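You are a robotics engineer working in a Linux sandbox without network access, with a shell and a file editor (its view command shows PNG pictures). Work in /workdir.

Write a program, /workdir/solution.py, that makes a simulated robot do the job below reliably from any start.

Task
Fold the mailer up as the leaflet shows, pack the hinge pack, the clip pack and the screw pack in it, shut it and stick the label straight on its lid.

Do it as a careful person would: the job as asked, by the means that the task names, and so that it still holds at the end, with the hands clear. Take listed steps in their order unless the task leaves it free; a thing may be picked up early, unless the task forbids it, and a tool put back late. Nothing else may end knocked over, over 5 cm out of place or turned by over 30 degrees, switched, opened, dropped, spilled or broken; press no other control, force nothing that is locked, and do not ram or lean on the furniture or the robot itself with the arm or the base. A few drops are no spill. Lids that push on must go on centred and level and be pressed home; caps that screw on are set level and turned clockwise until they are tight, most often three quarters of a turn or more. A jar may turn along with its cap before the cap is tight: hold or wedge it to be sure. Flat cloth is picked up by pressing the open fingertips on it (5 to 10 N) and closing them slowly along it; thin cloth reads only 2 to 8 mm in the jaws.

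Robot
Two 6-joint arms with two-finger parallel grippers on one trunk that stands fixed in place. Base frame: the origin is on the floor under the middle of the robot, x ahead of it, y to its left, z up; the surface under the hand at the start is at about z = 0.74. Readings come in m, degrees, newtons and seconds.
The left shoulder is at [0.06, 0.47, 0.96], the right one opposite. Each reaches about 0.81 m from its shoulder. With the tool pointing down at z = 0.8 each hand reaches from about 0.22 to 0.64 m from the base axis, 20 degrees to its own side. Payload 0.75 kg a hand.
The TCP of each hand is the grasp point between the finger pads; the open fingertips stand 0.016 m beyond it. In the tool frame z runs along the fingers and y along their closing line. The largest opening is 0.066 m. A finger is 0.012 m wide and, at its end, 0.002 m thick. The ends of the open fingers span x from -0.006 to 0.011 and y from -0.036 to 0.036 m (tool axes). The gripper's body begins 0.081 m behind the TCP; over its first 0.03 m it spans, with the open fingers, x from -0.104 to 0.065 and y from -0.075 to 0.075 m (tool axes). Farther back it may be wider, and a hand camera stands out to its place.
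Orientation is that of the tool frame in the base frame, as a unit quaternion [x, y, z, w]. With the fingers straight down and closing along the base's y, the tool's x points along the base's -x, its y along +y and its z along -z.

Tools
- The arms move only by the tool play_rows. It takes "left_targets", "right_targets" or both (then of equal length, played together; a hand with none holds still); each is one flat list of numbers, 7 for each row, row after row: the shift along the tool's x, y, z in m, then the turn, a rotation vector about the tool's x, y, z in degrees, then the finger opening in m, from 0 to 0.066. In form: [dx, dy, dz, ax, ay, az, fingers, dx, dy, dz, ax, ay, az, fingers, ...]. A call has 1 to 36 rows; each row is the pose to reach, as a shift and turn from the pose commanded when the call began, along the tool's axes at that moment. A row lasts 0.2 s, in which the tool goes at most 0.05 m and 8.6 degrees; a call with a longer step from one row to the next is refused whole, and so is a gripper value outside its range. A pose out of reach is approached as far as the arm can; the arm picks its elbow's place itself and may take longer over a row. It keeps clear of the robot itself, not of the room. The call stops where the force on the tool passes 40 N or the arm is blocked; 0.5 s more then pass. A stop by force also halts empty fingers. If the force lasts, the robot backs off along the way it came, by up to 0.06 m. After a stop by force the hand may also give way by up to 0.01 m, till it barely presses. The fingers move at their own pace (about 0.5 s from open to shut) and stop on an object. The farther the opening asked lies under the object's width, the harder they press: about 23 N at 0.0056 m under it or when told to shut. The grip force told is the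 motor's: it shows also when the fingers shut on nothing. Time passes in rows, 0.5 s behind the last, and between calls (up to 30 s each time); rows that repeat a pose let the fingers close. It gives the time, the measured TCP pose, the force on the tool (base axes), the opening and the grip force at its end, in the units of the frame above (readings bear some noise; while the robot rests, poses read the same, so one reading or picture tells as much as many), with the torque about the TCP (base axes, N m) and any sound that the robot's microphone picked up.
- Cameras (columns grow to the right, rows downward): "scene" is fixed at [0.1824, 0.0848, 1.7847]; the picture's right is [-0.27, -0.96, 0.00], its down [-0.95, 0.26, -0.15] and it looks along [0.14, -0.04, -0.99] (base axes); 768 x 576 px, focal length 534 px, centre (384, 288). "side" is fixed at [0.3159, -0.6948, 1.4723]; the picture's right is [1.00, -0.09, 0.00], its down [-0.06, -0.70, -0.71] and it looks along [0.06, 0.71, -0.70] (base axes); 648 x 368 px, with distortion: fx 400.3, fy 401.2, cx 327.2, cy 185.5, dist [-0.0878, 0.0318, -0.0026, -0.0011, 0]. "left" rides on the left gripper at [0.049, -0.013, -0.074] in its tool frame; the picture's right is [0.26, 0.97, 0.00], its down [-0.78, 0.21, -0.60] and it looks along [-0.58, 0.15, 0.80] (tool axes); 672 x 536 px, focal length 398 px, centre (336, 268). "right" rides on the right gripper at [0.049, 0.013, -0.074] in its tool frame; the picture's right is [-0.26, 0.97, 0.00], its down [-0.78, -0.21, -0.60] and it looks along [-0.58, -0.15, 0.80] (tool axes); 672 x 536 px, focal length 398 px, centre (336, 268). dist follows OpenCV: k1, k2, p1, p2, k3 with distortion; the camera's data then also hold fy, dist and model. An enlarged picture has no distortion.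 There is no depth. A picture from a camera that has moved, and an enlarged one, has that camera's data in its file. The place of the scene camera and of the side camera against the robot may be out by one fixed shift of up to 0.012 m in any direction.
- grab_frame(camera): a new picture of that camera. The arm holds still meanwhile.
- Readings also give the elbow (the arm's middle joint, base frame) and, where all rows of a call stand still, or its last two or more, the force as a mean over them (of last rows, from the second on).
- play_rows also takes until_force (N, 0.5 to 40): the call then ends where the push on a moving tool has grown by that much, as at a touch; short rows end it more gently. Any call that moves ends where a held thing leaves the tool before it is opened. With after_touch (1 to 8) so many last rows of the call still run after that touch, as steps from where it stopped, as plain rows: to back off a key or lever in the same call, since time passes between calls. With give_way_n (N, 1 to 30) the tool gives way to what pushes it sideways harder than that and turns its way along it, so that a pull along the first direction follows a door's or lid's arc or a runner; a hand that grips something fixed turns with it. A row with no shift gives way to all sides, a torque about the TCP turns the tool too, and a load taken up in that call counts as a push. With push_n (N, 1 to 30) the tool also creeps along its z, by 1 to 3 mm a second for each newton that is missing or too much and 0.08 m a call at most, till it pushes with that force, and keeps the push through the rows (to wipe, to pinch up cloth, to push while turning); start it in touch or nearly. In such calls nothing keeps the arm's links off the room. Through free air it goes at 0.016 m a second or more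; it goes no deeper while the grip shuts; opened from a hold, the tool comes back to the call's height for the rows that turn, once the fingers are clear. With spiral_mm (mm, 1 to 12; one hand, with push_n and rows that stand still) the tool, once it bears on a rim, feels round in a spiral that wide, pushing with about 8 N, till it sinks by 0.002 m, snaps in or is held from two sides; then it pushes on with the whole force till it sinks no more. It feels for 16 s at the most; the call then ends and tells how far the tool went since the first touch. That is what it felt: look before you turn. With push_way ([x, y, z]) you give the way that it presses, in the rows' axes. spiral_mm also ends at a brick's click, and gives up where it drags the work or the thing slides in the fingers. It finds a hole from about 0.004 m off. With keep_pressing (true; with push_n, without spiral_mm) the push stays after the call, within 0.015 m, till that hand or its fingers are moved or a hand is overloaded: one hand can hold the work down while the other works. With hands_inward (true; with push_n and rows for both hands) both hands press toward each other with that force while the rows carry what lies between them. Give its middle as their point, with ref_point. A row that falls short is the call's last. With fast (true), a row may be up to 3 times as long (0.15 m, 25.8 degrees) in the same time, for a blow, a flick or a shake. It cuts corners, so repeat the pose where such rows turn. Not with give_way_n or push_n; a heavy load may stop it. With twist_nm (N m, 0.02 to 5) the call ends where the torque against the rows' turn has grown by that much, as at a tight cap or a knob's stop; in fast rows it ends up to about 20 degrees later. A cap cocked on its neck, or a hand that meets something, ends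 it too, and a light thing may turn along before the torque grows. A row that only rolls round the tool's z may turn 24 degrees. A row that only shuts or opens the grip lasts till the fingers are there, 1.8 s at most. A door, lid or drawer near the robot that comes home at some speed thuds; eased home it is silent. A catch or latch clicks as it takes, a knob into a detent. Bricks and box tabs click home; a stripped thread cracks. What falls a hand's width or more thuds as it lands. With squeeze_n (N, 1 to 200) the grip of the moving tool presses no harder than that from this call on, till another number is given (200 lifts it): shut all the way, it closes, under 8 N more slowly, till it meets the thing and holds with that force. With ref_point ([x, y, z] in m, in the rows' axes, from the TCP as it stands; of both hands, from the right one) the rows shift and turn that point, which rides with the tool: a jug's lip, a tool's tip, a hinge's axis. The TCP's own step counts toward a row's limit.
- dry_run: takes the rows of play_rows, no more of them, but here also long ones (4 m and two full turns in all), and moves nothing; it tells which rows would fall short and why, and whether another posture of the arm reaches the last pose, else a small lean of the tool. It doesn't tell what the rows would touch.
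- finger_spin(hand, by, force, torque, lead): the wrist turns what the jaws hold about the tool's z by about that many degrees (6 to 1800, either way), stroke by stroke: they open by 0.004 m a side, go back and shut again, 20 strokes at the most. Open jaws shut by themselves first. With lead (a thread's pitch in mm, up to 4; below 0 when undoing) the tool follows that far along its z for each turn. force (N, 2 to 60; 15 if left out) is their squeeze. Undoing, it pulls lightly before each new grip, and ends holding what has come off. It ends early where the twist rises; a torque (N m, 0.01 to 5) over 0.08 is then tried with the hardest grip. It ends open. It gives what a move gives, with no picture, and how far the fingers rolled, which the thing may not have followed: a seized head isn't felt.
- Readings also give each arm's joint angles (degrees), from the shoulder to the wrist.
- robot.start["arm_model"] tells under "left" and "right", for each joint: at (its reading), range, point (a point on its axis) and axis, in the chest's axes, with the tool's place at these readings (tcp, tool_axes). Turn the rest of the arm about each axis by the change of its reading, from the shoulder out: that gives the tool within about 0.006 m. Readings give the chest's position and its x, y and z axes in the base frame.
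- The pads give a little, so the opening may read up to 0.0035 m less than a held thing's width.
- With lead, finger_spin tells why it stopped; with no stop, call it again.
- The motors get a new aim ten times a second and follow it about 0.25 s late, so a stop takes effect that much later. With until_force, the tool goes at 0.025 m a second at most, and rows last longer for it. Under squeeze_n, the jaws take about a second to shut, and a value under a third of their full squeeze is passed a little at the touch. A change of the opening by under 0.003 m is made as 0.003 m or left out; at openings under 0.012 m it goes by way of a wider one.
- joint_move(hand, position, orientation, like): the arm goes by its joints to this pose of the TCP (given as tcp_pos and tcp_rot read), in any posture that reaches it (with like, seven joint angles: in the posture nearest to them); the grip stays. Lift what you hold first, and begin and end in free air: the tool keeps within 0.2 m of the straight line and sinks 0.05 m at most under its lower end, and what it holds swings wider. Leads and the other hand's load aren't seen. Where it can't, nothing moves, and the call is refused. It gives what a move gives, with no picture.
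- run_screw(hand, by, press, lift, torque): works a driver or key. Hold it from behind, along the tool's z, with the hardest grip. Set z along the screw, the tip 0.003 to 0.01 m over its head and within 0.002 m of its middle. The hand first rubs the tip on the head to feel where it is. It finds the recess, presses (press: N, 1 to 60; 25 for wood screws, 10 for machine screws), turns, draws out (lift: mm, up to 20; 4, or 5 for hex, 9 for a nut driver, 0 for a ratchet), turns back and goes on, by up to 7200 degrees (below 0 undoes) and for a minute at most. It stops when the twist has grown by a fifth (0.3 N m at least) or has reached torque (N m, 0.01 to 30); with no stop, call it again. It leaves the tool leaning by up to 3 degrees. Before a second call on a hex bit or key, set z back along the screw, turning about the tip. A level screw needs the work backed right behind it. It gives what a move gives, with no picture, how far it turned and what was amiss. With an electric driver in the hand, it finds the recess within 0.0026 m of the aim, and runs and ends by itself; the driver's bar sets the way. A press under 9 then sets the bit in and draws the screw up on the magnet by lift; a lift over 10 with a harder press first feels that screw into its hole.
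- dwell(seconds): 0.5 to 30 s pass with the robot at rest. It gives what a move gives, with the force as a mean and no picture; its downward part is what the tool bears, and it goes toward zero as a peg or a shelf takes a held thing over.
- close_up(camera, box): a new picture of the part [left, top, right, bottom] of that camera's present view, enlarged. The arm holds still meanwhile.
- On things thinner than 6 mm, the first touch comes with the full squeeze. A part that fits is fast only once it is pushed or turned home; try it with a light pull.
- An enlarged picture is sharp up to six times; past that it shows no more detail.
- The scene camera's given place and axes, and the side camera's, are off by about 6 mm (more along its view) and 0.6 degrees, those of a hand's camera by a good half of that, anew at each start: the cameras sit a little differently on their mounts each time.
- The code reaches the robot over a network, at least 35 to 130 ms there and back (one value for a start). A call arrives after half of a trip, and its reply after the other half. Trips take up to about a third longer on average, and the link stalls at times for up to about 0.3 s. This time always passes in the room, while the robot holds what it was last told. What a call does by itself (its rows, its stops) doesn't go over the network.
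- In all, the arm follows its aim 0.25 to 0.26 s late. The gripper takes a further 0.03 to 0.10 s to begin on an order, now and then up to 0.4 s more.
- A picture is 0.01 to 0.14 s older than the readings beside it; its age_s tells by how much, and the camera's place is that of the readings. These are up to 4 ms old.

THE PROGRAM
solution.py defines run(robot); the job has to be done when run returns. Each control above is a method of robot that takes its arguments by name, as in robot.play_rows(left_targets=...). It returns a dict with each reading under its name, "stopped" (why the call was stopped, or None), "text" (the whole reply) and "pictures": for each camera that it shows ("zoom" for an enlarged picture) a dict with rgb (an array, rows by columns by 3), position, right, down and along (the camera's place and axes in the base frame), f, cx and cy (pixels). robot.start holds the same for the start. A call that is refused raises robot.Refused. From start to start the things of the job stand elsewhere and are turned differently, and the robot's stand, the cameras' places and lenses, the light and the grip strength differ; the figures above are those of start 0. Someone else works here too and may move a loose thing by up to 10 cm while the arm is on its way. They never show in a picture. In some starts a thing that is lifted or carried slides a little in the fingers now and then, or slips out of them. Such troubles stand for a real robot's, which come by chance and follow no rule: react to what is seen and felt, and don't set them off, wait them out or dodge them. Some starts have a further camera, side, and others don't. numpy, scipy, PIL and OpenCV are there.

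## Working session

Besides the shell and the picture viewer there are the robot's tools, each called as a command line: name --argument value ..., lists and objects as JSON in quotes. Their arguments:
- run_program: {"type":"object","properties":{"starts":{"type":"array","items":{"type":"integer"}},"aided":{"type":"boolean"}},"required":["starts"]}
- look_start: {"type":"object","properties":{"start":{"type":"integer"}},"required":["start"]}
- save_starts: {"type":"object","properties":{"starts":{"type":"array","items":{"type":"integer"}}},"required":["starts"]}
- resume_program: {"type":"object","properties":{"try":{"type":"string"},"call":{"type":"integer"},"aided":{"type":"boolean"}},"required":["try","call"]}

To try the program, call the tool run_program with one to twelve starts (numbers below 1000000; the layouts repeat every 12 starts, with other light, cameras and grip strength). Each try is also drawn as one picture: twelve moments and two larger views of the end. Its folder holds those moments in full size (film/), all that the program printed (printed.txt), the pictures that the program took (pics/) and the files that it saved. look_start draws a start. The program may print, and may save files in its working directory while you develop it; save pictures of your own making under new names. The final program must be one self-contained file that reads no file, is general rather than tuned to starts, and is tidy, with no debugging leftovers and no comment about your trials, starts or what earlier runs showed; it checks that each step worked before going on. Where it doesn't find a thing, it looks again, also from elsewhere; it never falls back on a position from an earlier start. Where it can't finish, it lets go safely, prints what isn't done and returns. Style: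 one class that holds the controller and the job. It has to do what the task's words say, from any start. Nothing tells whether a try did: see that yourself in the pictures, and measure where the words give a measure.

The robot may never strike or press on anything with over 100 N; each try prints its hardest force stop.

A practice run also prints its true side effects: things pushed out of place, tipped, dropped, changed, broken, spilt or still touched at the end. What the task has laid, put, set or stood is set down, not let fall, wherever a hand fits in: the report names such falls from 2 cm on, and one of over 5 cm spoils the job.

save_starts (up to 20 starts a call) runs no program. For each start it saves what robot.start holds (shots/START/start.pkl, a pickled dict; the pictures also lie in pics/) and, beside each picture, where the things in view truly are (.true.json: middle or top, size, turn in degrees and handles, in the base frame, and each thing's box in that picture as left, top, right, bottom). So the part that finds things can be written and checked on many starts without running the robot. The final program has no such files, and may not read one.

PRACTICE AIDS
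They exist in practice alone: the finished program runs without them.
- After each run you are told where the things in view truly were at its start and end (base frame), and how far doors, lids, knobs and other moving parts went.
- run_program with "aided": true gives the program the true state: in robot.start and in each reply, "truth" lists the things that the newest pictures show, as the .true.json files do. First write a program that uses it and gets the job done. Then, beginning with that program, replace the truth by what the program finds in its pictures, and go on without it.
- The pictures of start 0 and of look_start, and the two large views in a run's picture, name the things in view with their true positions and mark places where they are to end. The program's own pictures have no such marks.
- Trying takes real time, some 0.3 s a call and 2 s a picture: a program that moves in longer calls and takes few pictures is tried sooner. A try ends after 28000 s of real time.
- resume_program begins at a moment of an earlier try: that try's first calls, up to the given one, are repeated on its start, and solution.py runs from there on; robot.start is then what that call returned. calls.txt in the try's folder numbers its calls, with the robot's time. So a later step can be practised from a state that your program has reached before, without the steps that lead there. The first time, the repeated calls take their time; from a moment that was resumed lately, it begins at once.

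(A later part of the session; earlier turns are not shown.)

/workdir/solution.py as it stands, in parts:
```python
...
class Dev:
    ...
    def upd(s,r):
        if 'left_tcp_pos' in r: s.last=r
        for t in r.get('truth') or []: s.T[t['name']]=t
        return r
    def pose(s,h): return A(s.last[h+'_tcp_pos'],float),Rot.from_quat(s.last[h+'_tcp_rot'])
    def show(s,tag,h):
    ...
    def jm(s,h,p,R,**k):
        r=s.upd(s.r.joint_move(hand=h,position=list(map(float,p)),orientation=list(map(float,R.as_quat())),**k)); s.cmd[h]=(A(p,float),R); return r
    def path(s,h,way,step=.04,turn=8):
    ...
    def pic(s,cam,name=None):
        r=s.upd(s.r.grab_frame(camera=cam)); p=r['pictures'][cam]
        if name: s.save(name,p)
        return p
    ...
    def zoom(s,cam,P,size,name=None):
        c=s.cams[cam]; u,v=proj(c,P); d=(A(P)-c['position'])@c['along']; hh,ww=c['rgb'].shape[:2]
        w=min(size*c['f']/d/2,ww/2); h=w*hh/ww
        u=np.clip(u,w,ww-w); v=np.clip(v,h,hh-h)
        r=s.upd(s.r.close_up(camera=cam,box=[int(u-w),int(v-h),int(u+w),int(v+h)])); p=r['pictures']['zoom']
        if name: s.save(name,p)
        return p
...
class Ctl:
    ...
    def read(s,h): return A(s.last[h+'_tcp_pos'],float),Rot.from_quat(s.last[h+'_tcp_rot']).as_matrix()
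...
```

View /workdir/tmp/a.png

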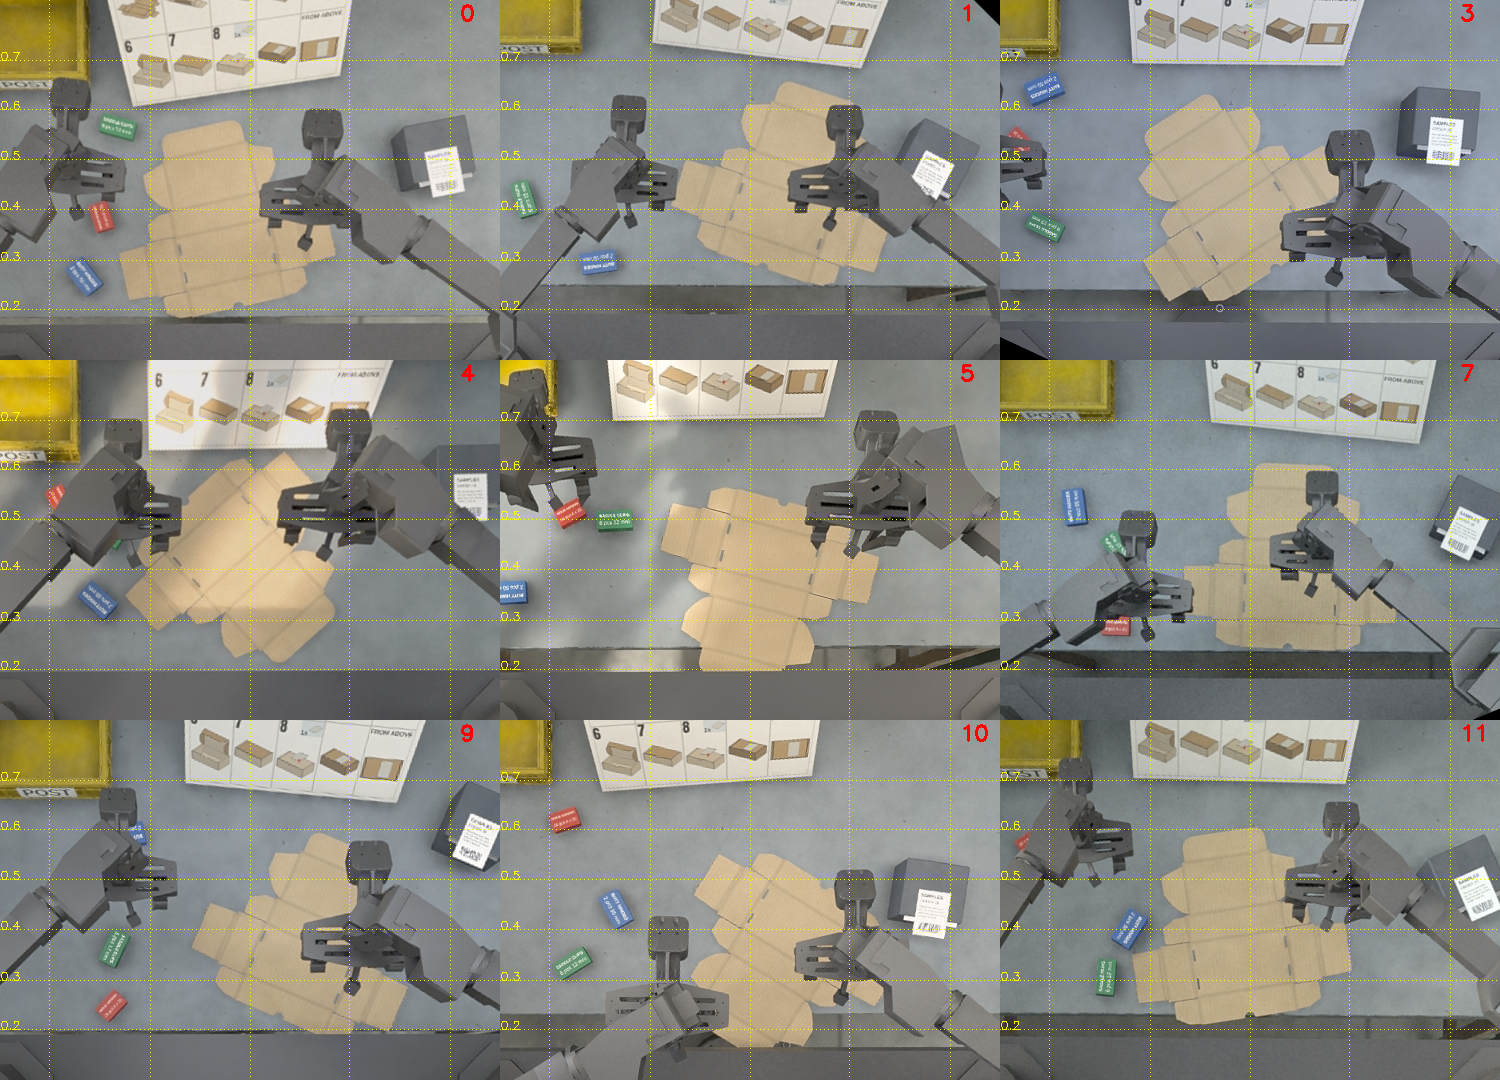

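```bash
cd /workdir; head -3 runs/010_start11/calls.txt; tail -1 runs/010_start11/calls.txt
mkdir -p src; cat > src/a_head.py <<'E'
"""Fold a roll-end mailer, pack three packs in it, shut it and label it."""
import cv2
import numpy as np
from scipy.ndimage import map_coordinates
from scipy.optimize import least_squares
from scipy.spatial.transform import Rotation

A = np.array
HANDS = ("left", "right")
SIDE = {"left": -1, "right": 1}     # the end of the mailer (sign of its x) that a hand serves
OTHER = {"left": "right", "right": "left"}

# Lengths are in mm and angles in degrees. The mailer's frame has its origin on the table
# under the middle of the floor, x along the long side and y towards the lid.
TABLE = 740.0
TIP = A([1.5, 0, 16])               # middle of the finger ends, in the tool frame
JOINT_MIN = A([-175, -104, 2, -175, -105, -175.0])
JOINT_MAX = A([175, 70, 178, 175, 126, 175.0])
STIFFNESS = A([43, 265, 227, 10.4, 37, 10.4])   # N m per radian


def turn(axis, angle):
    c, s = np.cos(np.radians(angle)), np.sin(np.radians(angle))
    return A({"x": [[1, 0, 0], [0, c, -s], [0, s, c]], "y": [[c, 0, s], [0, 1, 0], [-s, 0, c]],
              "z": [[c, -s, 0], [s, c, 0], [0, 0, 1]]}[axis])


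def rotation(vector):
    return Rotation.from_rotvec(vector, degrees=True).as_matrix()


def rotvec(matrix):
    return Rotation.from_matrix(matrix).as_rotvec(degrees=True)


def norm(v):
    return np.linalg.norm(v, axis=-1)


def wrap(angle, period=360):
    return (angle + period / 2) % period - period / 2


def chain(hand, q):
    """Joint axes, joint points, fingertip place and tool axes for six joint angles."""
    m = SIDE[hand]
    shoulder = A([60, -470.0 * m, 960])
    r0 = turn("z", m * q[0])
    r1 = r0 @ turn("y", q[1])
    r2 = r1 @ turn("y", q[2])
    r3 = r2 @ turn("z", m * q[3])
    tool = r3 @ turn("y", q[4]) @ turn("z", m * q[5])
    elbow = shoulder + r1 @ A([60, 0, 300.0])
    wrist = elbow + 300 * r2[:, 2]
    axes = A([[0, 0, m], r0[:, 1], r0[:, 1], m * r2[:, 2], r3[:, 1], m * tool[:, 2]])
    return axes, A([shoulder, shoulder, elbow, wrist, wrist, wrist]), wrist + tool @ (TIP + [0, 0, 200]), tool


def forward(hand, q):
    return chain(hand, q)[2:]


def inverse(hand, place, tool, near):
    """The joint angles nearest to `near` that put the fingertips there, or None."""
    m = SIDE[hand]
    w = place - tool @ (TIP + [0, 0, 200]) - [60, -470.0 * m, 960]
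    upper, out = np.hypot(60, 300), np.hypot(w[0], w[1])
    c = (w @ w - upper ** 2 - 300 ** 2) / (600 * upper)
    if abs(c) > 1:
        return None
    bend, kink = np.arccos(c), np.arctan2(60, 300)
    lean = np.arctan2(out, w[2]) - np.arctan2(300 * np.sin(bend), upper + 300 * np.cos(bend))
    q0, q1, q2 = np.degrees([np.arctan2(w[1], w[0]), lean - kink, bend + kink])
    r = (turn("z", q0) @ turn("y", q1 + q2)).T @ tool
    found = []
    for s in (1, -1):
        q3, q4, q5 = np.degrees([np.arctan2(s * r[1, 2], s * r[0, 2]), s * np.arccos(np.clip(r[2, 2], -1, 1)),
                                 np.arctan2(s * r[2, 1], -s * r[2, 0])])
        q = A([m * q0, q1, q2, m * q3, q4, m * q5])
        if (q >= JOINT_MIN).all() and (q <= JOINT_MAX).all():
            found.append(q)
    return min(found, key=lambda q: abs(q - near).sum(), default=None)


def yielding(hand, q, force):
    """Per joint: how far it yields to gravity and to the tool's push, and its friction band."""
    axes, points, tip, tool = chain(hand, q)
    shoulder, elbow, wrist = points[1:4]
    masses = [(1, 0.8, shoulder + 0.7 * (elbow - shoulder)), (2, 0.55, elbow + 0.6 * (wrist - elbow)),
              (4, 0.15, wrist + 45 * tool[:, 2]), (5, 0.59, wrist + tool @ A([-27, 0, 111]))]
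    load = np.zeros(6)
    for last, mass, centre in masses:
        load[:last + 1] += (axes * np.cross(centre - points, [0, 0, -0.00981 * mass])).sum(1)[:last + 1]
    push = (axes * np.cross(tip - points, force / 1000)).sum(1)
    sag = A([0, 0.42, -0.1, 0, 0, 0]) + A([0, 0.133, 0.15, 1, 0.5, 0]) * load
    band = A([0.33, 0.08, 0.1, 0.25, 0.2, 0.5]) + A([0, 0.098, 0.15, 0, 0, 0]) * abs(load)
    return sag - np.degrees(push / STIFFNESS), band


def pointing(azimuth, pitch, roll=0):
    """Tool axes that point at that azimuth and so far below level; at roll 0 the jaws close level."""
    return turn("z", azimuth) @ turn("y", 90 + pitch) @ turn("z", roll)


# The die-cut blank: half its outline, and the slots in its floor.
HALF = [(0, -98), (6, -99.5), (10, -104), (11.5, -109), (95.5, -109), (95.5, -107.3), (119.5, -105.5),
        (145, -91.5), (145, -60.5), (140.5, -56.5), (98, -56.5), (98, -54), (104, -55.3), (153.3, -55.3),
        (153.3, -51.8), (160.5, -51.5), (212.7, -48.5), (212.7, -39), (215.7, -36.5), (215.7, -20),
        (212.7, -17.5), (212.7, 17.5), (215.7, 20), (215.7, 36.5), (212.7, 39), (212.7, 48.5), (160.5, 51.5),
        (153.3, 51.8), (153.3, 55.3), (104, 55.3), (98, 54), (98, 56.5), (140.5, 56.5), (145, 60.5), (145, 91.5),
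        (119.5, 105.5), (95.5, 107.3), (95.5, 109), (87.5, 109), (87.5, 111), (99, 114), (108, 120.5),
        (116.5, 130), (126, 143), (132.7, 155), (132.7, 190.5), (87.5, 206), (87.5, 213), (82, 213), (82, 238),
        (80.5, 246), (75.5, 253.5), (68.5, 258.5), (60, 260.5), (0, 260.5)]
OUTLINE = A(HALF + [(-x, y) for x, y in HALF[-2:0:-1]])
SLOTS = [A([(x - 2.2, y - 11), (x - 2.2, y + 11), (x + 2.2, y + 11), (x + 2.2, y - 11)])
         for x in (-91.3, 91.3) for y in (-28, 28)]


def blank_edges():
    """Points on the blank's plain edges, their outward normals, and which of them belong to slots."""
    points, normals, slot = [], [], []
    for k, polygon in enumerate([OUTLINE] + SLOTS):
        for a, b in zip(polygon, np.roll(polygon, -1, 0)):
            length, (x, y) = norm(b - a), abs(a + b) / 2
            if length < 8 or x > 214 or (97 < x < 146 and 53 < y < 58):
                continue
            t = (b - a) / length
            for u in np.linspace(2, length - 2, max(2, int(length / 4))):
                points.append([*(a + t * u), 3])
                normals.append([t[1], -t[0], 0])
                slot.append(k > 0)
    return A(points), A(normals), A(slot)


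EDGE, EDGE_OUT, EDGE_SLOT = blank_edges()


class View:
    """A picture with its pinhole camera: axes (right, down, along as columns) and place."""

    def __init__(self, picture):
        self.rgb = picture["rgb"]
        self.f, self.centre = picture["f"], A([picture["cx"], picture["cy"]])
        u, _, v = np.linalg.svd(np.c_[picture["right"], picture["down"], picture["along"]])
        self.axes, self.place = u @ v, 1000 * A(picture["position"], float)
        self.soft = cv2.GaussianBlur(self.rgb.astype(np.float32), (0, 0), 0.7)

    def pixel(self, points):
        q = (points - self.place) @ self.axes
        return self.centre + self.f * q[..., :2] / np.maximum(q[..., 2:], 1.0)

    def point(self, pixels, height):
        """Where the rays through these pixels meet a level plane."""
        ray = np.concatenate([(pixels - self.centre) / self.f, np.ones_like(pixels[..., :1])], -1) @ self.axes.T
        return self.place + ray * (height - self.place[2]) / ray[..., 2:]

    def holds(self, pixels, margin=4):
        return ((pixels > margin) & (pixels < A(self.rgb.shape[1::-1]) - margin)).all(-1)

    def edges(self, image, points, along, outward, reach, hidden=None):
        """Seeks the sharpest fall of `image` across each edge point, within `reach` pixels.

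        Gives the pixels found, the edge normals in the picture and the size of the fall."""
        at = self.pixel(points)
        t = self.pixel(points + along) - at
        n = np.c_[t[:, 1], -t[:, 0]] / (norm(t)[:, None] + 1e-9)
        n *= np.sign(((self.pixel(points + outward) - at) * n).sum(1))[:, None]
        steps = np.arange(-reach - 2, reach + 2.01, 0.5)
        where = (at[:, None] + n[:, None] * steps[:, None] - 0.5).transpose(2, 0, 1)[::-1]
        value = map_coordinates(image, where, order=1, mode="nearest")
        fall, steps = value[:, :-4] - value[:, 4:], steps[2:-2]
        if hidden is not None:
            fall *= map_coordinates(hidden, where, order=0, mode="nearest")[:, 2:-2] == 0
        j = np.argmax(fall[:, 1:-1] * (1 - 0.3 * (steps[1:-1] / (reach + 1)) ** 2), 1) + 1
        before, peak, after = (fall[np.arange(len(j)), j + k] for k in (-1, 0, 1))
        shift = steps[j] + 0.5 * np.clip((before - after) / (2 * (before - 2 * peak + after) - 1e-9), -1, 1)
        return at + n * shift[:, None], n, peak * (self.holds(at) & (abs(shift) < reach))


class Trouble(Exception):
    """A step could not be done."""


E
cat > src/b_ctl.py <<'E'
class Job:
    # ------------------------------------------------------------------ the arms
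    def __init__(self, robot):
        self.robot, self.now = robot, robot.start
        self.table = TABLE
        self.origin, self.yaw = A([350, 0, TABLE]), -90.0       # the mailer's frame
        self.zero = {h: np.zeros(6) for h in HANDS}             # true less read joint angles
        self.mount = {h: np.zeros(6) for h in HANDS}            # true less told place of a hand camera
        self.scene_fix = np.zeros(6)
        self.lift = {h: 0.0 for h in HANDS}                     # true less reckoned height of the tips
        self.grip = {h: 66.0 for h in HANDS}
        self.sent, self.goal, self.way, self.trim, self.push = {}, {}, {}, {}, {}
        for h in HANDS:
            self.rest(h)
        self.scene = View(robot.start["pictures"]["scene"])

    def call(self, name, **arguments):
        reply = getattr(self.robot, name)(**arguments)
        if "left_tcp_pos" in reply:
            self.now = reply
        return reply

    def reading(self, h):
        tool = Rotation.from_quat(self.now[h + "_tcp_rot"]).as_matrix()
        return 1000 * A(self.now[h + "_tcp_pos"]) + tool @ TIP, tool

    def joints(self, h):
        """The joint angles as read, refined by the finer reading of the tool's pose."""
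        coarse = np.delete(A(self.now[h + "_joint angles"], float), 2)
        fine = inverse(h, *self.reading(h), coarse)
        return fine if fine is not None and abs(fine - coarse).max() < 1 else coarse

    def opening(self, h):
        return 1000 * self.now[h + "_opening"]

    def rest(self, h):
        """Takes the arm's present pose as its command, as the robot does after a stop."""
        self.sent[h], self.goal[h] = self.reading(h), self.joints(h)
        self.way[h], self.trim[h], self.push[h] = np.zeros(6), np.zeros(6), np.zeros(3)

    def world(self, place):
        return self.origin + A(place, float) @ turn("z", self.yaw).T

    def local(self, place):
        return (A(place, float) - self.origin) @ turn("z", self.yaw)

    def pose_at(self, h, q):
        place, tool = forward(h, q + self.zero[h])
        return self.local(place + [0, 0, self.lift[h]]), turn("z", -self.yaw) @ tool

    def pose(self, h):
        """Where the fingertips truly are, in the mailer's frame."""
        return self.pose_at(h, self.joints(h))

    def aim(self, h):
        return self.pose_at(h, self.goal[h])

    def lag(self, h):
        return self.pose(h)[0] - self.aim(h)[0]

    def solve(self, h, place, tool, near=(40, 30, 90, 0, 60, 0)):
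        q = inverse(h, self.world(place) - [0, 0, self.lift[h]], turn("z", self.yaw) @ tool, A(near) + self.zero[h])
        return None if q is None else q - self.zero[h]

    def path(self, h, stops, step=30, swing=6.5):
        """Rows (joints, opening, push) through stops of (place, tool axes, opening, push); None keeps one."""
        q, rows = self.goal[h], []
        last = [*self.aim(h), self.grip[h], self.push[h]]
        for stop in stops:
            stop = list(stop) + [None] * 4
            new = [a if b is None else A(b, float) for a, b in zip(last, stop)]
            spin = rotvec(last[1].T @ new[1])
            n = int(np.ceil(max(1, norm(new[0] - last[0]) / step, norm(spin) / swing, norm(new[3] - last[3]) / 4) - 1e-3))
            for u in np.arange(1, n + 1) / n:
                place = last[0] + u * (new[0] - last[0])
                q = self.solve(h, place, last[1] @ rotation(u * spin), q)
                if q is None:
                    raise Trouble(f"the {h} hand cannot reach {np.round(self.world(place))}")
                rows.append((q, float(new[2]), last[3] + u * (new[3] - last[3])))
            last = new
        return rows

    def sweep(self, h, place, tool, grip=None):
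        """Rows that take the arm by its joints to a pose, for moves through free air."""
        q0, q1 = self.goal[h], self.solve(h, place, tool)
        if q1 is None:
            raise Trouble(f"the {h} hand cannot reach {np.round(self.world(place))}")
        u = np.linspace(0, 1, 21)
        places, tools = zip(*(forward(h, q0 + k * (q1 - q0)) for k in u))
        pace = max(norm(np.diff(places, axis=0)).max() / 75,
                   max(norm(rotvec(a.T @ b)) for a, b in zip(tools, tools[1:])) / 18)
        n = int(np.ceil(20 * pace)) + 1
        u = np.r_[0.5, np.arange(1.5, n - 1), n - 1] / (n - 1) if n > 1 else [1]
        return [(q0 + k * (q1 - q0), self.grip[h] if grip is None else grip, np.zeros(3)) for k in u]

    def play(self, plans, ways=None, **options):
        """Plays rows for one hand or both, with each joint's sag and friction made up for."""
        count = max(map(len, plans.values()))
        for first in range(0, count, 36):
            targets = {}
            for h, plan in plans.items():
                origin, axes = self.sent[h]
                origin, targets[h + "_targets"] = origin - axes @ TIP, []
                for k in range(first, min(first + 36, count)):
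                    q, self.grip[h], self.push[h] = plan[min(k, len(plan) - 1)]
                    self.way[h] = ways[h] if ways else np.clip(self.way[h] + (q - self.goal[h]) / 0.1, -1, 1)
                    self.goal[h] = q
                    sag, band = yielding(h, q, turn("z", self.yaw) @ self.push[h])
                    place, tool = self.sent[h] = forward(h, q - sag + band * self.way[h] + self.trim[h])
                    shift = (place - tool @ TIP - origin) @ axes / 1000
                    targets[h + "_targets"] += [*map(float, shift), *map(float, rotvec(axes.T @ tool)),
                                                float(np.clip(self.grip[h] / 1000, 0, 0.066))]
            reply = self.call("play_rows", **targets, **options)
            if reply["stopped"]:
                for h in plans:
                    self.rest(h)
                return False
        return True

    def go(self, h, *stops, step=30, swing=6.5, **options):
        return self.play({h: self.path(h, stops, step, swing)}, **options)

    def fly(self, **poses):
        """Takes hands through free air to (place, tool axes[, opening])."""
        for h in poses:
            self.trim[h] = np.zeros(6)
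        if not self.play({h: self.sweep(h, *pose) for h, pose in poses.items()}, fast=True):
            raise Trouble("a hand met something on its way")

    def settle(self, *hands, within=0.8, tries=4):
        """Trims the command of hands in free air till they stand where they should."""
        for _ in range(tries):
            plans, ways = {}, {}
            for h in (h for h in hands if norm(self.lag(h)) > within):
                error = self.goal[h] - self.joints(h)
                error *= abs(error) > [0.04, 0.04, 0.05, 0.1, 0.1, 0.3]
                back = (error != 0) & (error * self.way[h] <= 0)
                self.trim[h] = self.trim[h] + np.clip(np.where(back, 0.5, 1) * error, -1, 1)
                plans[h], ways[h] = [(self.goal[h], self.grip[h], self.push[h])], np.where(back, np.sign(error), self.way[h])
            if not plans:
                break
            self.play(plans, ways)

    def park(self, *hands):
        """Takes hands up and aside, out of the scene camera's way."""
        self.fly(**{h: (self.local([300, -400 * SIDE[h], self.table + 230]),
                        pointing(55 * SIDE[h] - self.yaw, 75)) for h in hands})

E
cat > src/c_cal.py <<'E'
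    # ------------------------------------------------------------------ cameras and calibration
    def scene_view(self, middle=None, width=None):
        """A picture of the scene camera; with a middle (base frame), enlarged to that width there."""
        if middle is None:
            view = View(self.call("grab_frame", camera="scene")["pictures"]["scene"])
        else:
            size = A(self.scene.rgb.shape[1::-1])
            half = size / 2 * min(1, width * self.scene.f / norm(middle - self.scene.place) / size[0])
            at = np.clip(self.scene.pixel(middle), half, size - half)
            box = [int(v) for v in (*(at - half), *(at + half))]
            view = View(self.call("close_up", camera="scene", box=box)["pictures"]["zoom"])
        view.place, view.axes = view.place + self.scene_fix[:3], rotation(self.scene_fix[3:]) @ view.axes
        return view

    def hand_view(self, h):
        view = View(self.call("grab_frame", camera=h)["pictures"][h])
        place, tool = self.reading(h)
        view.hand, view.joints = h, self.joints(h)
        view.seat = (view.place - place) @ tool, tool.T @ view.axes
        return self.seat(view, self.zero[h], self.mount[h])

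    @staticmethod
    def seat(view, zero, mount):
        """Puts a hand camera where it truly is; without joint offsets, in the frame of its fingertips."""
        place, tool = (np.zeros(3), np.eye(3)) if zero is None else forward(view.hand, view.joints + zero)
        view.place, view.axes = place + tool @ (view.seat[0] + mount[:3]), tool @ rotation(mount[3:]) @ view.seat[1]
        return view

    def plan_view(self, view, height, pitch=3.0):
        """The picture as a map of a level plane; gives it with the base coordinates of its pixels."""
        grid = np.stack([*np.meshgrid(np.arange(100, 800, pitch), np.arange(-600, 650, pitch), indexing="ij")], -1)
        at = view.pixel(np.dstack([grid, np.full(grid.shape[:2], height)])).astype(np.float32) - 0.5
        return cv2.remap(view.soft, at[..., 0], at[..., 1], cv2.INTER_LINEAR), grid

    @staticmethod
    def cardness(rgb):
        """From 0 to 1: how much a colour looks like brown card."""
        r, g, b = np.moveaxis(rgb, -1, 0)
        warmth, hue = (r - b) / (r + b + 10), (g - b) / (np.maximum(r - b, 0) + 3)
        return np.clip((warmth - 0.07) / 0.08, 0, 1) * (warmth < 0.62) * (hue > 0.25) * (hue < 1.0)

    def seek_blank(self):
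        """Finds the flat blank anywhere on the table; gives its frame as (x, y, yaw)."""
        colours, grid = self.plan_view(self.scene_view(), self.table + 3, 4.0)
        card = cv2.copyMakeBorder(self.cardness(colours).astype(np.float32) - 0.5, *[72] * 4, cv2.BORDER_CONSTANT, value=-0.5)
        best = (-1,)
        for yaw in range(0, 360, 3):
            shape = np.zeros((145, 145), np.uint8)
            corners = (OUTLINE @ turn("z", yaw)[:2, :2].T / 4 + 72)[:, ::-1]
            cv2.fillPoly(shape, [np.round(corners * 16).astype(np.int32)], 1, shift=4)
            pattern = 2.0 * shape - cv2.dilate(shape, np.ones((9, 9), np.uint8))
            _, score, _, (j, i) = cv2.minMaxLoc(cv2.matchTemplate(card, pattern.astype(np.float32), cv2.TM_CCORR))
            best = max(best, (2 * score / abs(pattern).sum(), *grid[i, j], yaw))
        if best[0] < 0.55:
            raise Trouble("the blank is not to be seen")
        return A(best[1:])

    def blank_marks(self, view, frame, table, reach, hidden=None):
        """Edge points of the flat blank as a picture shows them: which, at what pixel, normal and weight."""
        axes = turn("z", frame[2])
        points, outward = EDGE @ axes.T + [frame[0], frame[1], table], EDGE_OUT @ axes.T
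        brown = view.soft[..., 0] - view.soft[..., 2]
        at, normal, fall = view.edges(brown, points, np.cross([0, 0, 1], outward), outward, reach, hidden)
        good = (fall > 0.25 * np.percentile(brown, 85)) & ((points - view.place) @ view.axes[:, 2] > 20)
        good &= ~EDGE_SLOT | (reach <= 8)
        facing = ((view.place - points) * outward).sum(1) / norm(view.place - points) > 0.15
        return good, at[good], normal[good], np.where(facing, 0.3, 1.0)[good]

    @staticmethod
    def blank_misfit(view, frame, table, marks):
        good, at, normal, weight = marks
        points = EDGE[good] @ turn("z", frame[2]).T + [frame[0], frame[1], table]
        return weight * ((view.pixel(points) - at) * normal).sum(1)

    def find_blank(self):
        """Sets the mailer's frame from the scene camera's view of the flat blank; gives that view."""
        frame = self.seek_blank()
        view = self.scene_view(A([*frame[:2], self.table]) + turn("z", frame[2]) @ [0, 50, 0], 660)
        for reach in (16, 8, 4, 3):
            marks = self.blank_marks(view, frame, self.table, reach)
            frame = least_squares(lambda x: self.blank_misfit(view, x, self.table, marks), frame,
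                                  loss="cauchy", f_scale=reach / 6).x
        self.origin, self.yaw = A([*frame[:2], self.table]), wrap(frame[2])
        return view

    @staticmethod
    def finger_points(opening, back, shape=None):
        """Corners of both fingers so far behind their ends: [finger, inner or outer, -x or +x side]."""
        half, thick, slope_in, slope_out, slope_low, slope_high, shift, ahead = FINGER if shape is None else shape
        back = A(back, float)[:, None, None, None]
        x = shift + A([-half, half]) + back * A([-slope_low, slope_high])
        y = A([-1, 1])[:, None, None] * (opening / 2 + A([[0], [thick]]) + back * A([[slope_in], [slope_out]]))
        return np.stack(np.broadcast_arrays(x, y, ahead - back), -1)

    def finger_edges(self, opening, shape=None):
        """Points, directions and outward ways of the fingers' outline as their own camera sees it."""
        c = self.finger_points(opening, np.r_[0, np.linspace(3, 28, 12)], shape)
        points, along, outward = [], [], []
        for k in (0, 1):
            for line, out in ((c[1:, k, 1, 1], c[1:, k, 1, 1] - c[1:, k, 0, 0]),
                              (c[1:, k, 0, 0], c[1:, k, 0, 0] - c[1:, k, 1, 1]),
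                              (np.linspace(*c[0, k, 0], 12)[2:-2], A([[0, 1 - 2 * k, 1.0]] * 8))):
                points += [line]
                along += [np.gradient(line, axis=0)]
                outward += [0.1 * out]
        return map(np.vstack, (points, along, outward))

    def finger_mask(self, view, margin):
        """The part of a hand camera's picture that its open fingers hide."""
        mask = np.zeros(view.rgb.shape[:2], np.uint8)
        self.seat(view, None, self.mount[view.hand])
        corners = self.finger_points(66, [0, 55])
        for k in (0, 1):
            hull = cv2.convexHull(view.pixel(corners[:, k].reshape(-1, 3)).clip(-9999, 9999).astype(np.int32))
            cv2.fillConvexPoly(mask, hull, 1)
        self.seat(view, self.zero[view.hand], self.mount[view.hand])
        return cv2.dilate(mask, np.ones((2 * margin + 1,) * 2, np.uint8))

    def finger_marks(self, views, reach):
        view = self.seat(views[0], None, self.mount[views[0].hand])
        dark = -np.mean([v.soft[..., 0] for v in views], 0)
        at, normal, fall = view.edges(dark, *self.finger_edges(66), reach)
        return at, normal * (fall > 8)[:, None]

    def finger_misfit(self, view, mount, marks, shape=None):
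        points = next(self.finger_edges(66, shape))
        return ((self.seat(view, None, mount).pixel(points) - marks[0]) * marks[1]).sum(1)

    def survey_poses(self, h):
        """Poses, leaning and rolled all ways, from which a hand's camera sees much of the blank."""
        seat = View(self.robot.start["pictures"][h])
        tool = Rotation.from_quat(self.robot.start[h + "_tcp_rot"]).as_matrix()
        offset = (seat.place - 1000 * A(self.robot.start[h + "_tcp_pos"])) @ tool - TIP
        seat_axes, m, poses = tool.T @ seat.axes, SIDE[h], []
        for azimuth, pitch, roll in SURVEY:
            axes, best = pointing(m * azimuth, pitch, m * roll), (0,)
            for x in range(270, 520, 30):
                for y in range(-60, 260, 30):
                    place = A([x, -m * y, self.table + 120])
                    q = inverse(h, place, axes, A([40, 30, 90, 0, 60, 0]))
                    hull = place + HAND_HULL @ axes.T
                    if q is None or q[2] < 35 or hull[:, 0].max() > 590 or hull[:, 2].min() < self.table + 105:
                        continue
                    seat.place, seat.axes = place + axes @ offset, axes @ seat_axes
                    points = self.world(EDGE)
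                    at = seat.pixel(points)
                    clear = seat.holds(at, 30) & ((at[:, 1] < 160) | (abs(at[:, 0] - 336 - 15 * m) < 120))
                    best = max(best, ((clear / norm(points - seat.place)).sum(), *place))
            if best[0]:
                poses.append((self.local(best[1:]), turn("z", -self.yaw) @ axes, 66))
        return poses

    def survey(self):
        """Pictures of the blank by both hand cameras."""
        views = []
        for h in HANDS:
            for pose in self.survey_poses(h):
                self.fly(**{h: pose})
                self.call("dwell", seconds=0.5)
                views.append(self.hand_view(h))
            self.park(h)
        return views

    def calibrate(self, views):
        """Fits joint offsets, camera mounts and the blank's frame to the hand cameras' pictures."""
        own = {h: [v for v in views if v.hand == h] for h in HANDS}
        spread = A([1, 0.7, 0.7, 3, 3, 4, 4, 4, 4, 1, 1, 1] * 2 + [12, 12, 1, 1.5])
        prior = np.r_[np.zeros(24), self.origin[:2], self.yaw, TABLE]
        x = prior.copy()
        for h in HANDS:
            for reach in (30, 15, 6, 3):
                marks = self.finger_marks(own[h], reach)
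                self.mount[h] = least_squares(lambda m: np.r_[self.finger_misfit(own[h][0], m, marks), m / spread[6:12]],
                                              self.mount[h], loss="cauchy", f_scale=max(1, reach / 6)).x
        x[6:12], x[18:24] = self.mount["left"], self.mount["right"]
        hidden = {h: self.finger_mask(own[h][0], 7) for h in HANDS}
        fingers = {h: self.finger_marks(own[h], 3) for h in HANDS}

        def seated(x, view):
            k = 12 * HANDS.index(view.hand)
            return self.seat(view, x[k:k + 6], x[k + 6:k + 12])

        def misfit(x):
            return np.concatenate([self.blank_misfit(seated(x, v), x[24:27], x[27], m) for v, m in zip(views, marks)]
                                  + [3 * self.finger_misfit(own[h][0], x[k:k + 6], fingers[h]) for h, k in zip(HANDS, (6, 18))])

        for reach in (60, 40, 24, 14, 8, 5, 4):
            marks = [self.blank_marks(seated(x, v), x[24:27], x[27], reach, hidden[v.hand]) for v in views]
            scale = max(reach / 5, 1)
            for _ in range(4):
                error = misfit(x)
                slope = A([(misfit(x + 0.01 * e) - error) / 0.01 for e in np.eye(len(x))]).T
                weight = 1 / (1 + (error / scale) ** 2) / (4 * scale) ** 2
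                x = x - np.linalg.solve(slope.T * weight @ slope + np.diag(spread ** -2.0),
                                        slope.T @ (weight * error) + (x - prior) / spread ** 2)
        self.zero, self.mount = {"left": x[:6], "right": x[12:18]}, {"left": x[6:12], "right": x[18:24]}
        self.table, self.origin, self.yaw = x[27], x[[24, 25, 27]], wrap(x[26])
        self.fit_error = [abs(self.blank_misfit(seated(x, v), x[24:27], x[27], m)) for v, m in zip(views, marks)]
        self.finger_fit = fingers
        return all(sum((e < 2).sum() for e, v in zip(self.fit_error, views) if v.hand == h) > 400 for h in HANDS)

    def fix_scene(self, view):
        """Shifts and turns the scene camera so that it sees the blank where the hands do."""
        frame, place, axes = [*self.origin[:2], self.yaw], view.place, view.axes
        x = np.zeros(6)

        def misfit(x):
            view.place, view.axes = place + x[:3], rotation(x[3:]) @ axes
            return np.r_[self.blank_misfit(view, frame, self.table, marks), 4 * x / [8, 8, 9, 0.5, 0.5, 0.5]]

        for reach in (45, 20, 8, 4, 3):
            marks = self.blank_marks(view, frame, self.table, reach)
            x = least_squares(misfit, x, loss="soft_l1", f_scale=max(1, reach / 6)).x
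            misfit(x)
        self.scene_fix = self.scene_fix + x

E
python3 - <<'E'
s=open('/workdir/src/a_head.py').read()
s=s.replace('''STIFFNESS = A([43, 265, 227, 10.4, 37, 10.4])   # N m per radian
''','''STIFFNESS = A([43, 265, 227, 10.4, 37, 10.4])   # N m per radian
# A finger: half its width and its thickness at the end, the slopes of its four faces, its end's x and z.
FINGER = A([4.5, 1.8, 0.096, 0.46, 0.39, 0.22, 0, 0])
# The outermost corners of a hand, from its fingertips.
HAND_HULL = A([[0, 35, 0], [0, -35, 0], [20, 76, -97], [20, -76, -97], [-35, 76, -97], [-35, -76, -97],
               [64, 20, -80], [64, -20, -80], [-115, 22, -135], [-115, -22, -135]])
# Azimuth, pitch and roll of the right hand for calibration; the left hand mirrors them.
SURVEY = [(55, 85, -100), (90, 50, -80), (20, 55, -50), (70, 45, 0), (55, 88, 10), (120, 55, 30), (90, 55, 85),
          (30, 70, 100)]
''')
open('/workdir/src/a_head.py','w').write(s)
E
cat > src/dev.py <<'E'

import pickle, os, time, traceback
np.set_printoptions(precision=2, suppress=True, linewidth=200)
def print(*a):
    with open('log.txt', 'a') as f: f.write(' '.join(map(str, a)) + '\n')
AB={'left':'L','right':'R','front':'f','back':'b','outer':'o','inner':'i','wall':'w','top':'t','ear':'e'}
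class Dev(Job):
    def __init__(s, robot, load=None):
        s.T={}; s.n=0; s.k=0; s.t0=time.time()
        if load:
            s.__dict__.update(pickle.load(open(load,'rb'))); s.robot=robot; s.k=0; s.t0=time.time()
        else:
            super().__init__(robot); s.cams=dict(robot.start['pictures'])
            for t in robot.start.get('truth') or []: s.T[t['name']]=dict(t,t=0)
    def call(s,name,**a):
        r=super().call(name,**a); s.n+=1
        for t in r.get('truth') or []: s.T[t['name']]=dict(t,t=s.now['t'])
        if r.get('stopped'): print('STOP',s.n,r['stopped'])
        for k in r:
            if 'sound' in k or 'heard' in k: print('SOUND',s.n,s.now['t'],k,r[k])
        return r
    def check(s,name):
        d={k:v for k,v in s.__dict__.items() if k!='robot'}; pickle.dump(d,open(f'ck_{name}.pkl','wb')); print(f'== checkpoint {name} call {s.n} t={s.now["t"]}')
    def show(s,tag,*hs):
        for h in hs:
            p,R=s.pose(h); a,Ra=s.aim(h)
            print(f"{tag} t={s.now['t']} {h[0]} p={np.round(p,1)} err={np.round(p-a,1)} rot={np.round(rotvec(R@Ra.T),1)} op={s.opening(h):.1f}")
    def snap(s,name,cams=('scene',),at=(0,30,30),size=420):
        s.k+=1
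        for c in cams:
            if c in HANDS: p=s.call('grab_frame',camera=c)['pictures'][c]
            else:
                C=View(s.cams[c]); P=s.world(at); u,v=C.pixel(P); hh,ww=C.rgb.shape[:2]
                w=min(size*C.f/norm(P-C.place)/2,ww/2,hh/2*4/3); h=w*.75; u=np.clip(u,w,ww-w); v=np.clip(v,h,hh-h)
                p=s.call('close_up',camera=c,box=[int(u-w),int(v-h),int(u+w),int(v+h)])['pictures']['zoom']
            cv2.imwrite(f's{s.k:02d}_{name}_{c}.png',p['rgb'][:,:,::-1])
        s.state(name)
    def state(s,tag=''):
        o=[]
        for n,t in sorted(s.T.items()):
            if 'now' in t and t['t']>=s.now['t']-.01 and abs(t['now'])>.5: o.append(''.join(AB.get(w,w) for w in n.split()[1:])+f"={t['now']:.0f}")
        m=s.T.get('mailer')
        if m: print('  ##',tag,'box',np.round(s.local(A(m['centre'])*1000)),round(wrap(m['yaw']-s.yaw)),'tilt',m['tilt'],'' if m['t']>=s.now['t']-.01 else '(old)',' '.join(o))
def run(robot):
    try: main(robot)
    except Exception: print(traceback.format_exc())
E
cat > dev/e6.py <<'E'
def main(robot):
    j=Dev(robot); j.park(*HANDS); v=j.find_blank(); j.state('scene'); o=(j.origin.copy(),j.yaw)
    views=j.survey(); pickle.dump((v,views,o,j.T),open('views.pkl','wb')); t=time.time()
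    print(len(views),j.calibrate(views),time.time()-t); j.fix_scene(v); j.state('cal')
    print(j.zero,j.mount,j.table,j.scene_fix); print([(len(e),round(float(np.median(e)),2)) for e in j.fit_error]); j.check('cal')
E
cat > b.sh <<'E'
#!/bin/bash
cd /workdir; cat src/[a-y]_*.py src/dev.py $1 > solution.py; python3 -m py_compile solution.py; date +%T
E
chmod +x b.sh; ./b.sh dev/e6.py
```

```text
1 1.7 s joint_move
2 2.7 s play_rows
3 4.8 s joint_move
86 231.5 s close_up
05:35:07
```

run_program --starts '[2,5,7]' --aided true

```text
start 2: the program ran to its end; ended at 44 s after 35 calls; force stops 0; side effects: none; picture: runs/011_start2/film.png
truly, at the start (base frame, m): mailer middle [0.362, 0.025, 0.741], turned -60.0 degrees; hinge pack middle [0.578, 0.421, 0.748], turned 56.0 degrees; mailer inside top [0.366, 0.027, 0.743], turned -60.0 degrees; clip pack middle [0.495, 0.289, 0.748], turned 142.0 degrees; screw pack middle [0.389, 0.27, 0.748], turned 108.0 degrees; label middle [0.368, -0.345, 0.815], turned -82.0 degrees; mailer left back ear middle [0.373, 0.168, 0.741], turned to 0.0 degrees (shut 90.0, open 0.0); mailer left lid wing middle [0.45, 0.199, 0.741], turned to 0.0 degrees (shut 90.0, open 0.0); mailer left inner wall middle [0.269, 0.187, 0.741], turned to 0.0 degrees (shut 90.0, open 0.0); mailer left wall top middle [0.284, 0.161, 0.741], turned to 0.0 degrees (shut 90.0, open 0.0); mailer left outer wall middle [0.299, 0.134, 0.741], turned to -0.0 degrees (shut 90.0, open 0.0); mailer front wall middle [0.292, -0.016, 0.741], turned to 0.0 degrees (shut 90.0, open 0.0); mailer right front ear middle [0.352, -0.118, 0.741], turned to -0.0 degrees (shut 90.0, open 0.0); mailer right outer wall middle [0.425,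 -0.084, 0.741], turned to -0.0 degrees (shut 90.0, open 0.0); mailer lid middle [0.502, 0.105, 0.741], turned to -0.0 degrees (shut 90.0, open 0.0); mailer back wall middle [0.433, 0.066, 0.741], turned to -0.0 degrees (shut 90.0, open 0.0)
truly, at the end (base frame, m): mailer middle [0.362, 0.025, 0.741], turned -60.0 degrees; hinge pack middle [0.578, 0.421, 0.748], turned 56.0 degrees; mailer inside top [0.366, 0.027, 0.743], turned -60.0 degrees; clip pack middle [0.495, 0.289, 0.748], turned 142.0 degrees; screw pack middle [0.389, 0.27, 0.748], turned 108.0 degrees; label middle [0.368, -0.345, 0.815], turned -82.0 degrees; label feeder middle [0.408, -0.34, 0.777], turned -82.0 degrees; mailer left inner wall middle [0.269, 0.187, 0.741], turned to 0.0 degrees (shut 90.0, open 0.0); mailer left wall top middle [0.284, 0.161, 0.741], turned to 0.0 degrees (shut 90.0, open 0.0); mailer left back ear middle [0.373, 0.168, 0.741], turned to 0.0 degrees (shut 90.0, open 0.0); mailer left lid wing middle [0.45, 0.199, 0.741], turned to 0.0 degrees (shut 90.0, open 0.0); mailer left outer wall middle [0.299, 0.134, 0.741], turned to -0.0 degrees (shut 90.0, open 0.0); mailer left front ear middle [0.234, 0.088, 0.741], turned to -0.0 degrees (shut 90.0, open 0.0); mailer lid middle [0.502, 0.105, 0.741], turned to -0.0 degrees (shut 90.0, open 0.0); mailer back wall middle [0.433, 0.066, 0.741], turned to -0.0 degrees (shut 90.0, open 0.0)
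truly, parts that move: mailer left back ear turns from 90 (shut) to 0 (open) degrees: 0 at the start, 0 to 0 on the way, 0 at the end; mailer left lid wing turns from 90 (shut) to 0 (open) degrees: 0 at the start, 0 to 0 on the way, 0 at the end; mailer left inner wall turns from 90 (shut) to 0 (open) degrees: 0 at the start, 0 to 0 on the way, 0 at the end; mailer left wall top turns from 90 (shut) to 0 (open) degrees: 0 at the start, 0 to 0 on the way, 0 at the end; mailer left outer wall turns from 90 (shut) to 0 (open) degrees: -0 at the start, -0 to -0 on the way, -0 at the end; mailer front wall turns from 90 (shut) to 0 (open) degrees: 0 at the start, 0 to 0 on the way, 0 at the end; mailer right front ear turns from 90 (shut) to 0 (open) degrees: -0 at the start, -0 to -0 on the way, -0 at the end; mailer right outer wall turns from 90 (shut) to 0 (open) degrees: -0 at the start, -0 to -0 on the way, -0 at the end

start 5: the program ran to its end; ended at 43 s after 35 calls; force stops 0; side effects: none; picture: runs/011_start5/film.png
truly, at the start (base frame, m): mailer middle [0.425, -0.042, 0.741], turned 75.0 degrees; hinge pack middle [0.348, 0.477, 0.748], turned 92.0 degrees; mailer inside top [0.421, -0.041, 0.743], turned 75.0 degrees; clip pack middle [0.49, 0.266, 0.748], turned -87.0 degrees; screw pack middle [0.505, 0.356, 0.748], turned -62.0 degrees; label middle [0.528, -0.341, 0.815], turned -76.0 degrees; mailer left back ear middle [0.317, -0.136, 0.741], turned to 0.0 degrees (shut 90.0, open 0.0); mailer back wall middle [0.346, -0.021, 0.741], turned to -0.0 degrees (shut 90.0, open 0.0); mailer left outer wall middle [0.393, -0.164, 0.741], turned to -0.0 degrees (shut 90.0, open 0.0); mailer left lid wing middle [0.241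, -0.104, 0.741], turned to 0.0 degrees (shut 90.0, open 0.0); mailer left wall top middle [0.385, -0.194, 0.741], turned to 0.0 degrees (shut 90.0, open 0.0); mailer lid middle [0.269, 0.0, 0.741], turned to -0.0 degrees (shut 90.0, open 0.0); mailer left inner wall middle [0.377, -0.223, 0.741], turned to 0.0 degrees (shut 90.0, open 0.0); mailer right inner wall middle [0.474, 0.139, 0.741], turned to 0.0 degrees (shut 90.0, open 0.0); mailer left front ear middle [0.472, -0.177, 0.741], turned to -0.0 degrees (shut 90.0, open 0.0); mailer front wall middle [0.504, -0.063, 0.741], turned to 0.0 degrees (shut 90.0, open 0.0)
truly, at the end (base frame, m): mailer middle [0.425, -0.042, 0.741], turned 75.0 degrees; hinge pack middle [0.348, 0.477, 0.748], turned 92.0 degrees; mailer inside top [0.421, -0.041, 0.743], turned 75.0 degrees; clip pack middle [0.49, 0.266, 0.748], turned -87.0 degrees; screw pack middle [0.505, 0.356, 0.748], turned -62.0 degrees; label middle [0.528, -0.341, 0.815], turned -76.0 degrees; mailer right lid wing middle [0.296, 0.103, 0.741], turned to 0.0 degrees (shut 90.0, open 0.0); mailer right inner wall middle [0.474, 0.139, 0.741], turned to 0.0 degrees (shut 90.0, open 0.0); mailer right back ear middle [0.378, 0.093, 0.741], turned to 0.0 degrees (shut 90.0, open 0.0); mailer right wall top middle [0.466, 0.109, 0.741], turned to 0.0 degrees (shut 90.0, open 0.0); mailer right outer wall middle [0.458, 0.08, 0.741], turned to -0.0 degrees (shut 90.0, open 0.0); label feeder middle [0.567, -0.331, 0.777], turned -76.0 degrees
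truly, parts that move: mailer left back ear turns from 90 (shut) to 0 (open) degrees: 0 at the start, 0 to 0 on the way, 0 at the end; mailer back wall turns from 90 (shut) to 0 (open) degrees: -0 at the start, -0 to -0 on the way, -0 at the end; mailer left outer wall turns from 90 (shut) to 0 (open) degrees: -0 at the start, -0 to -0 on the way, -0 at the end; mailer left lid wing turns from 90 (shut) to 0 (open) degrees: 0 at the start, 0 to 0 on the way, 0 at the end; mailer left wall top turns from 90 (shut) to 0 (open) degrees: 0 at the start, 0 to 0 on the way, 0 at the end; mailer lid turns from 90 (shut) to 0 (open) degrees: -0 at the start, -0 to -0 on the way, -0 at the end; mailer left inner wall turns from 90 (shut) to 0 (open) degrees: 0 at the start, 0 to 0 on the way, 0 at the end; mailer right inner wall turns from 90 (shut) to 0 (open) degrees: 0 at the start, 0 to 0 on the way, 0 at the end

start 7: the program ran to its end; ended at 42 s after 35 calls; force stops 0; side effects: none; picture: runs/011_start7/film.png
truly, at the start (base frame, m): mailer middle [0.354, -0.072, 0.741], turned -92.0 degrees; hinge pack middle [0.525, 0.358, 0.748], turned 7.0 degrees; mailer inside top [0.358, -0.073, 0.743], turned -92.0 degrees; clip pack middle [0.441, 0.27, 0.748], turned 37.0 degrees; screw pack middle [0.287, 0.274, 0.748], turned -92.0 degrees; label middle [0.457, -0.408, 0.815], turned -115.0 degrees; mailer right outer wall middle [0.349, -0.198, 0.741], turned to -0.0 degrees (shut 90.0, open 0.0); mailer right front ear middle [0.27, -0.188, 0.741], turned to -0.0 degrees (shut 90.0, open 0.0); mailer front wall middle [0.273, -0.07, 0.741], turned to 0.0 degrees (shut 90.0, open 0.0); mailer right wall top middle [0.348, -0.229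, 0.741], turned to 0.0 degrees (shut 90.0, open 0.0); mailer right back ear middle [0.43, -0.194, 0.741], turned to 0.0 degrees (shut 90.0, open 0.0); mailer back wall middle [0.436, -0.075, 0.741], turned to -0.0 degrees (shut 90.0, open 0.0); mailer right inner wall middle [0.347, -0.26, 0.741], turned to 0.0 degrees (shut 90.0, open 0.0); mailer left front ear middle [0.278, 0.049, 0.741], turned to -0.0 degrees (shut 90.0, open 0.0); mailer left inner wall middle [0.361, 0.115, 0.741], turned to 0.0 degrees (shut 90.0, open 0.0); mailer left wall top middle [0.36, 0.084, 0.741], turned to 0.0 degrees (shut 90.0, open 0.0)
truly, at the end (base frame, m): mailer middle [0.354, -0.072, 0.741], turned -92.0 degrees; hinge pack middle [0.525, 0.358, 0.748], turned 7.0 degrees; mailer inside top [0.358, -0.073, 0.743], turned -92.0 degrees; clip pack middle [0.441, 0.27, 0.748], turned 37.0 degrees; screw pack middle [0.287, 0.274, 0.748], turned -92.0 degrees; label middle [0.457, -0.408, 0.815], turned -115.0 degrees; label feeder middle [0.494, -0.426, 0.777], turned -115.0 degrees; mailer right inner wall middle [0.347, -0.26, 0.741], turned to 0.0 degrees (shut 90.0, open 0.0); mailer right wall top middle [0.348, -0.229, 0.741], turned to 0.0 degrees (shut 90.0, open 0.0); mailer right outer wall middle [0.349, -0.198, 0.741], turned to -0.0 degrees (shut 90.0, open 0.0); mailer right front ear middle [0.27, -0.188, 0.741], turned to -0.0 degrees (shut 90.0, open 0.0); mailer left inner wall middle [0.361, 0.115, 0.741], turned to 0.0 degrees (shut 90.0, open 0.0); mailer right back ear middle [0.43, -0.194, 0.741], turned to 0.0 degrees (shut 90.0, open 0.0); mailer left wall top middle [0.36, 0.084, 0.741], turned to 0.0 degrees (shut 90.0, open 0.0); mailer right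 lid wing middle [0.512, -0.185, 0.741], turned to 0.0 degrees (shut 90.0, open 0.0); mailer left outer wall middle [0.359, 0.053, 0.741], turned to -0.0 degrees (shut 90.0, open 0.0)
truly, parts that move: mailer right outer wall turns from 90 (shut) to 0 (open) degrees: -0 at the start, -0 to -0 on the way, -0 at the end; mailer right front ear turns from 90 (shut) to 0 (open) degrees: -0 at the start, -0 to -0 on the way, -0 at the end; mailer front wall turns from 90 (shut) to 0 (open) degrees: 0 at the start, 0 to 0 on the way, 0 at the end; mailer right wall top turns from 90 (shut) to 0 (open) degrees: 0 at the start, 0 to 0 on the way, 0 at the end; mailer right back ear turns from 90 (shut) to 0 (open) degrees: 0 at the start, 0 to 0 on the way, 0 at the end; mailer back wall turns from 90 (shut) to 0 (open) degrees: -0 at the start, -0 to -0 on the way, -0 at the end; mailer right inner wall turns from 90 (shut) to 0 (open) degrees: 0 at the start, 0 to 0 on the way, 0 at the end; mailer left front ear turns from 90 (shut) to 0 (open) degrees: -0 at the start, -0 to -0 on the way, -0 at the end
```

```bash
cd /workdir; for D in $(ls -d runs/* | tail -3); do echo $D; cat $D/log.txt; stat -c %y $D/solution.py $D/log.txt; done
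```

```text
runs/011_start2
  ## scene box [4. 9. 1.] 0 tilt 0  
Traceback (most recent call last):
  File "solution.py", line 600, in run
    try: main(robot)
         ~~~~^^^^^^^
  File "solution.py", line 604, in main
    views=j.survey(); pickle.dump((v,views,o,j.T),open('views.pkl','wb')); t=time.time()
                      ~~~~~~~~~~~^^^^^^^^^^^^^^^^^^^^^^^^^^^^^^^^^^^^^^^^
_pickle.PicklingError: Can't pickle <class '<run_path>.View'>: import of module '<run_path>' failed

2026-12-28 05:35:39.974151686 +0000
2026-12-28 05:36:18.781630495 +0000
runs/011_start5
  ## scene box [-6.  6.  1.] 0 tilt 0  
Traceback (most recent call last):
  File "solution.py", line 600, in run
    try: main(robot)
         ~~~~^^^^^^^
  File "solution.py", line 604, in main
    views=j.survey(); pickle.dump((v,views,o,j.T),open('views.pkl','wb')); t=time.time()
                      ~~~~~~~~~~~^^^^^^^^^^^^^^^^^^^^^^^^^^^^^^^^^^^^^^^^
_pickle.PicklingError: Can't pickle <class '<run_path>.View'>: import of module '<run_path>' failed

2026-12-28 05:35:40.501495612 +0000
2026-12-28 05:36:17.856946796 +0000
runs/011_start7
  ## scene box [-7.  2.  1.] 0 tilt 0  
Traceback (most recent call last):
  File "solution.py", line 600, in run
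    try: main(robot)
         ~~~~^^^^^^^
  File "solution.py", line 604, in main
    views=j.survey(); pickle.dump((v,views,o,j.T),open('views.pkl','wb')); t=time.time()
                      ~~~~~~~~~~~^^^^^^^^^^^^^^^^^^^^^^^^^^^^^^^^^^^^^^^^
_pickle.PicklingError: Can't pickle <class '<run_path>.View'>: import of module '<run_path>' failed

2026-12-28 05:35:39.784910600 +0000
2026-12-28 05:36:16.972051509 +0000
```

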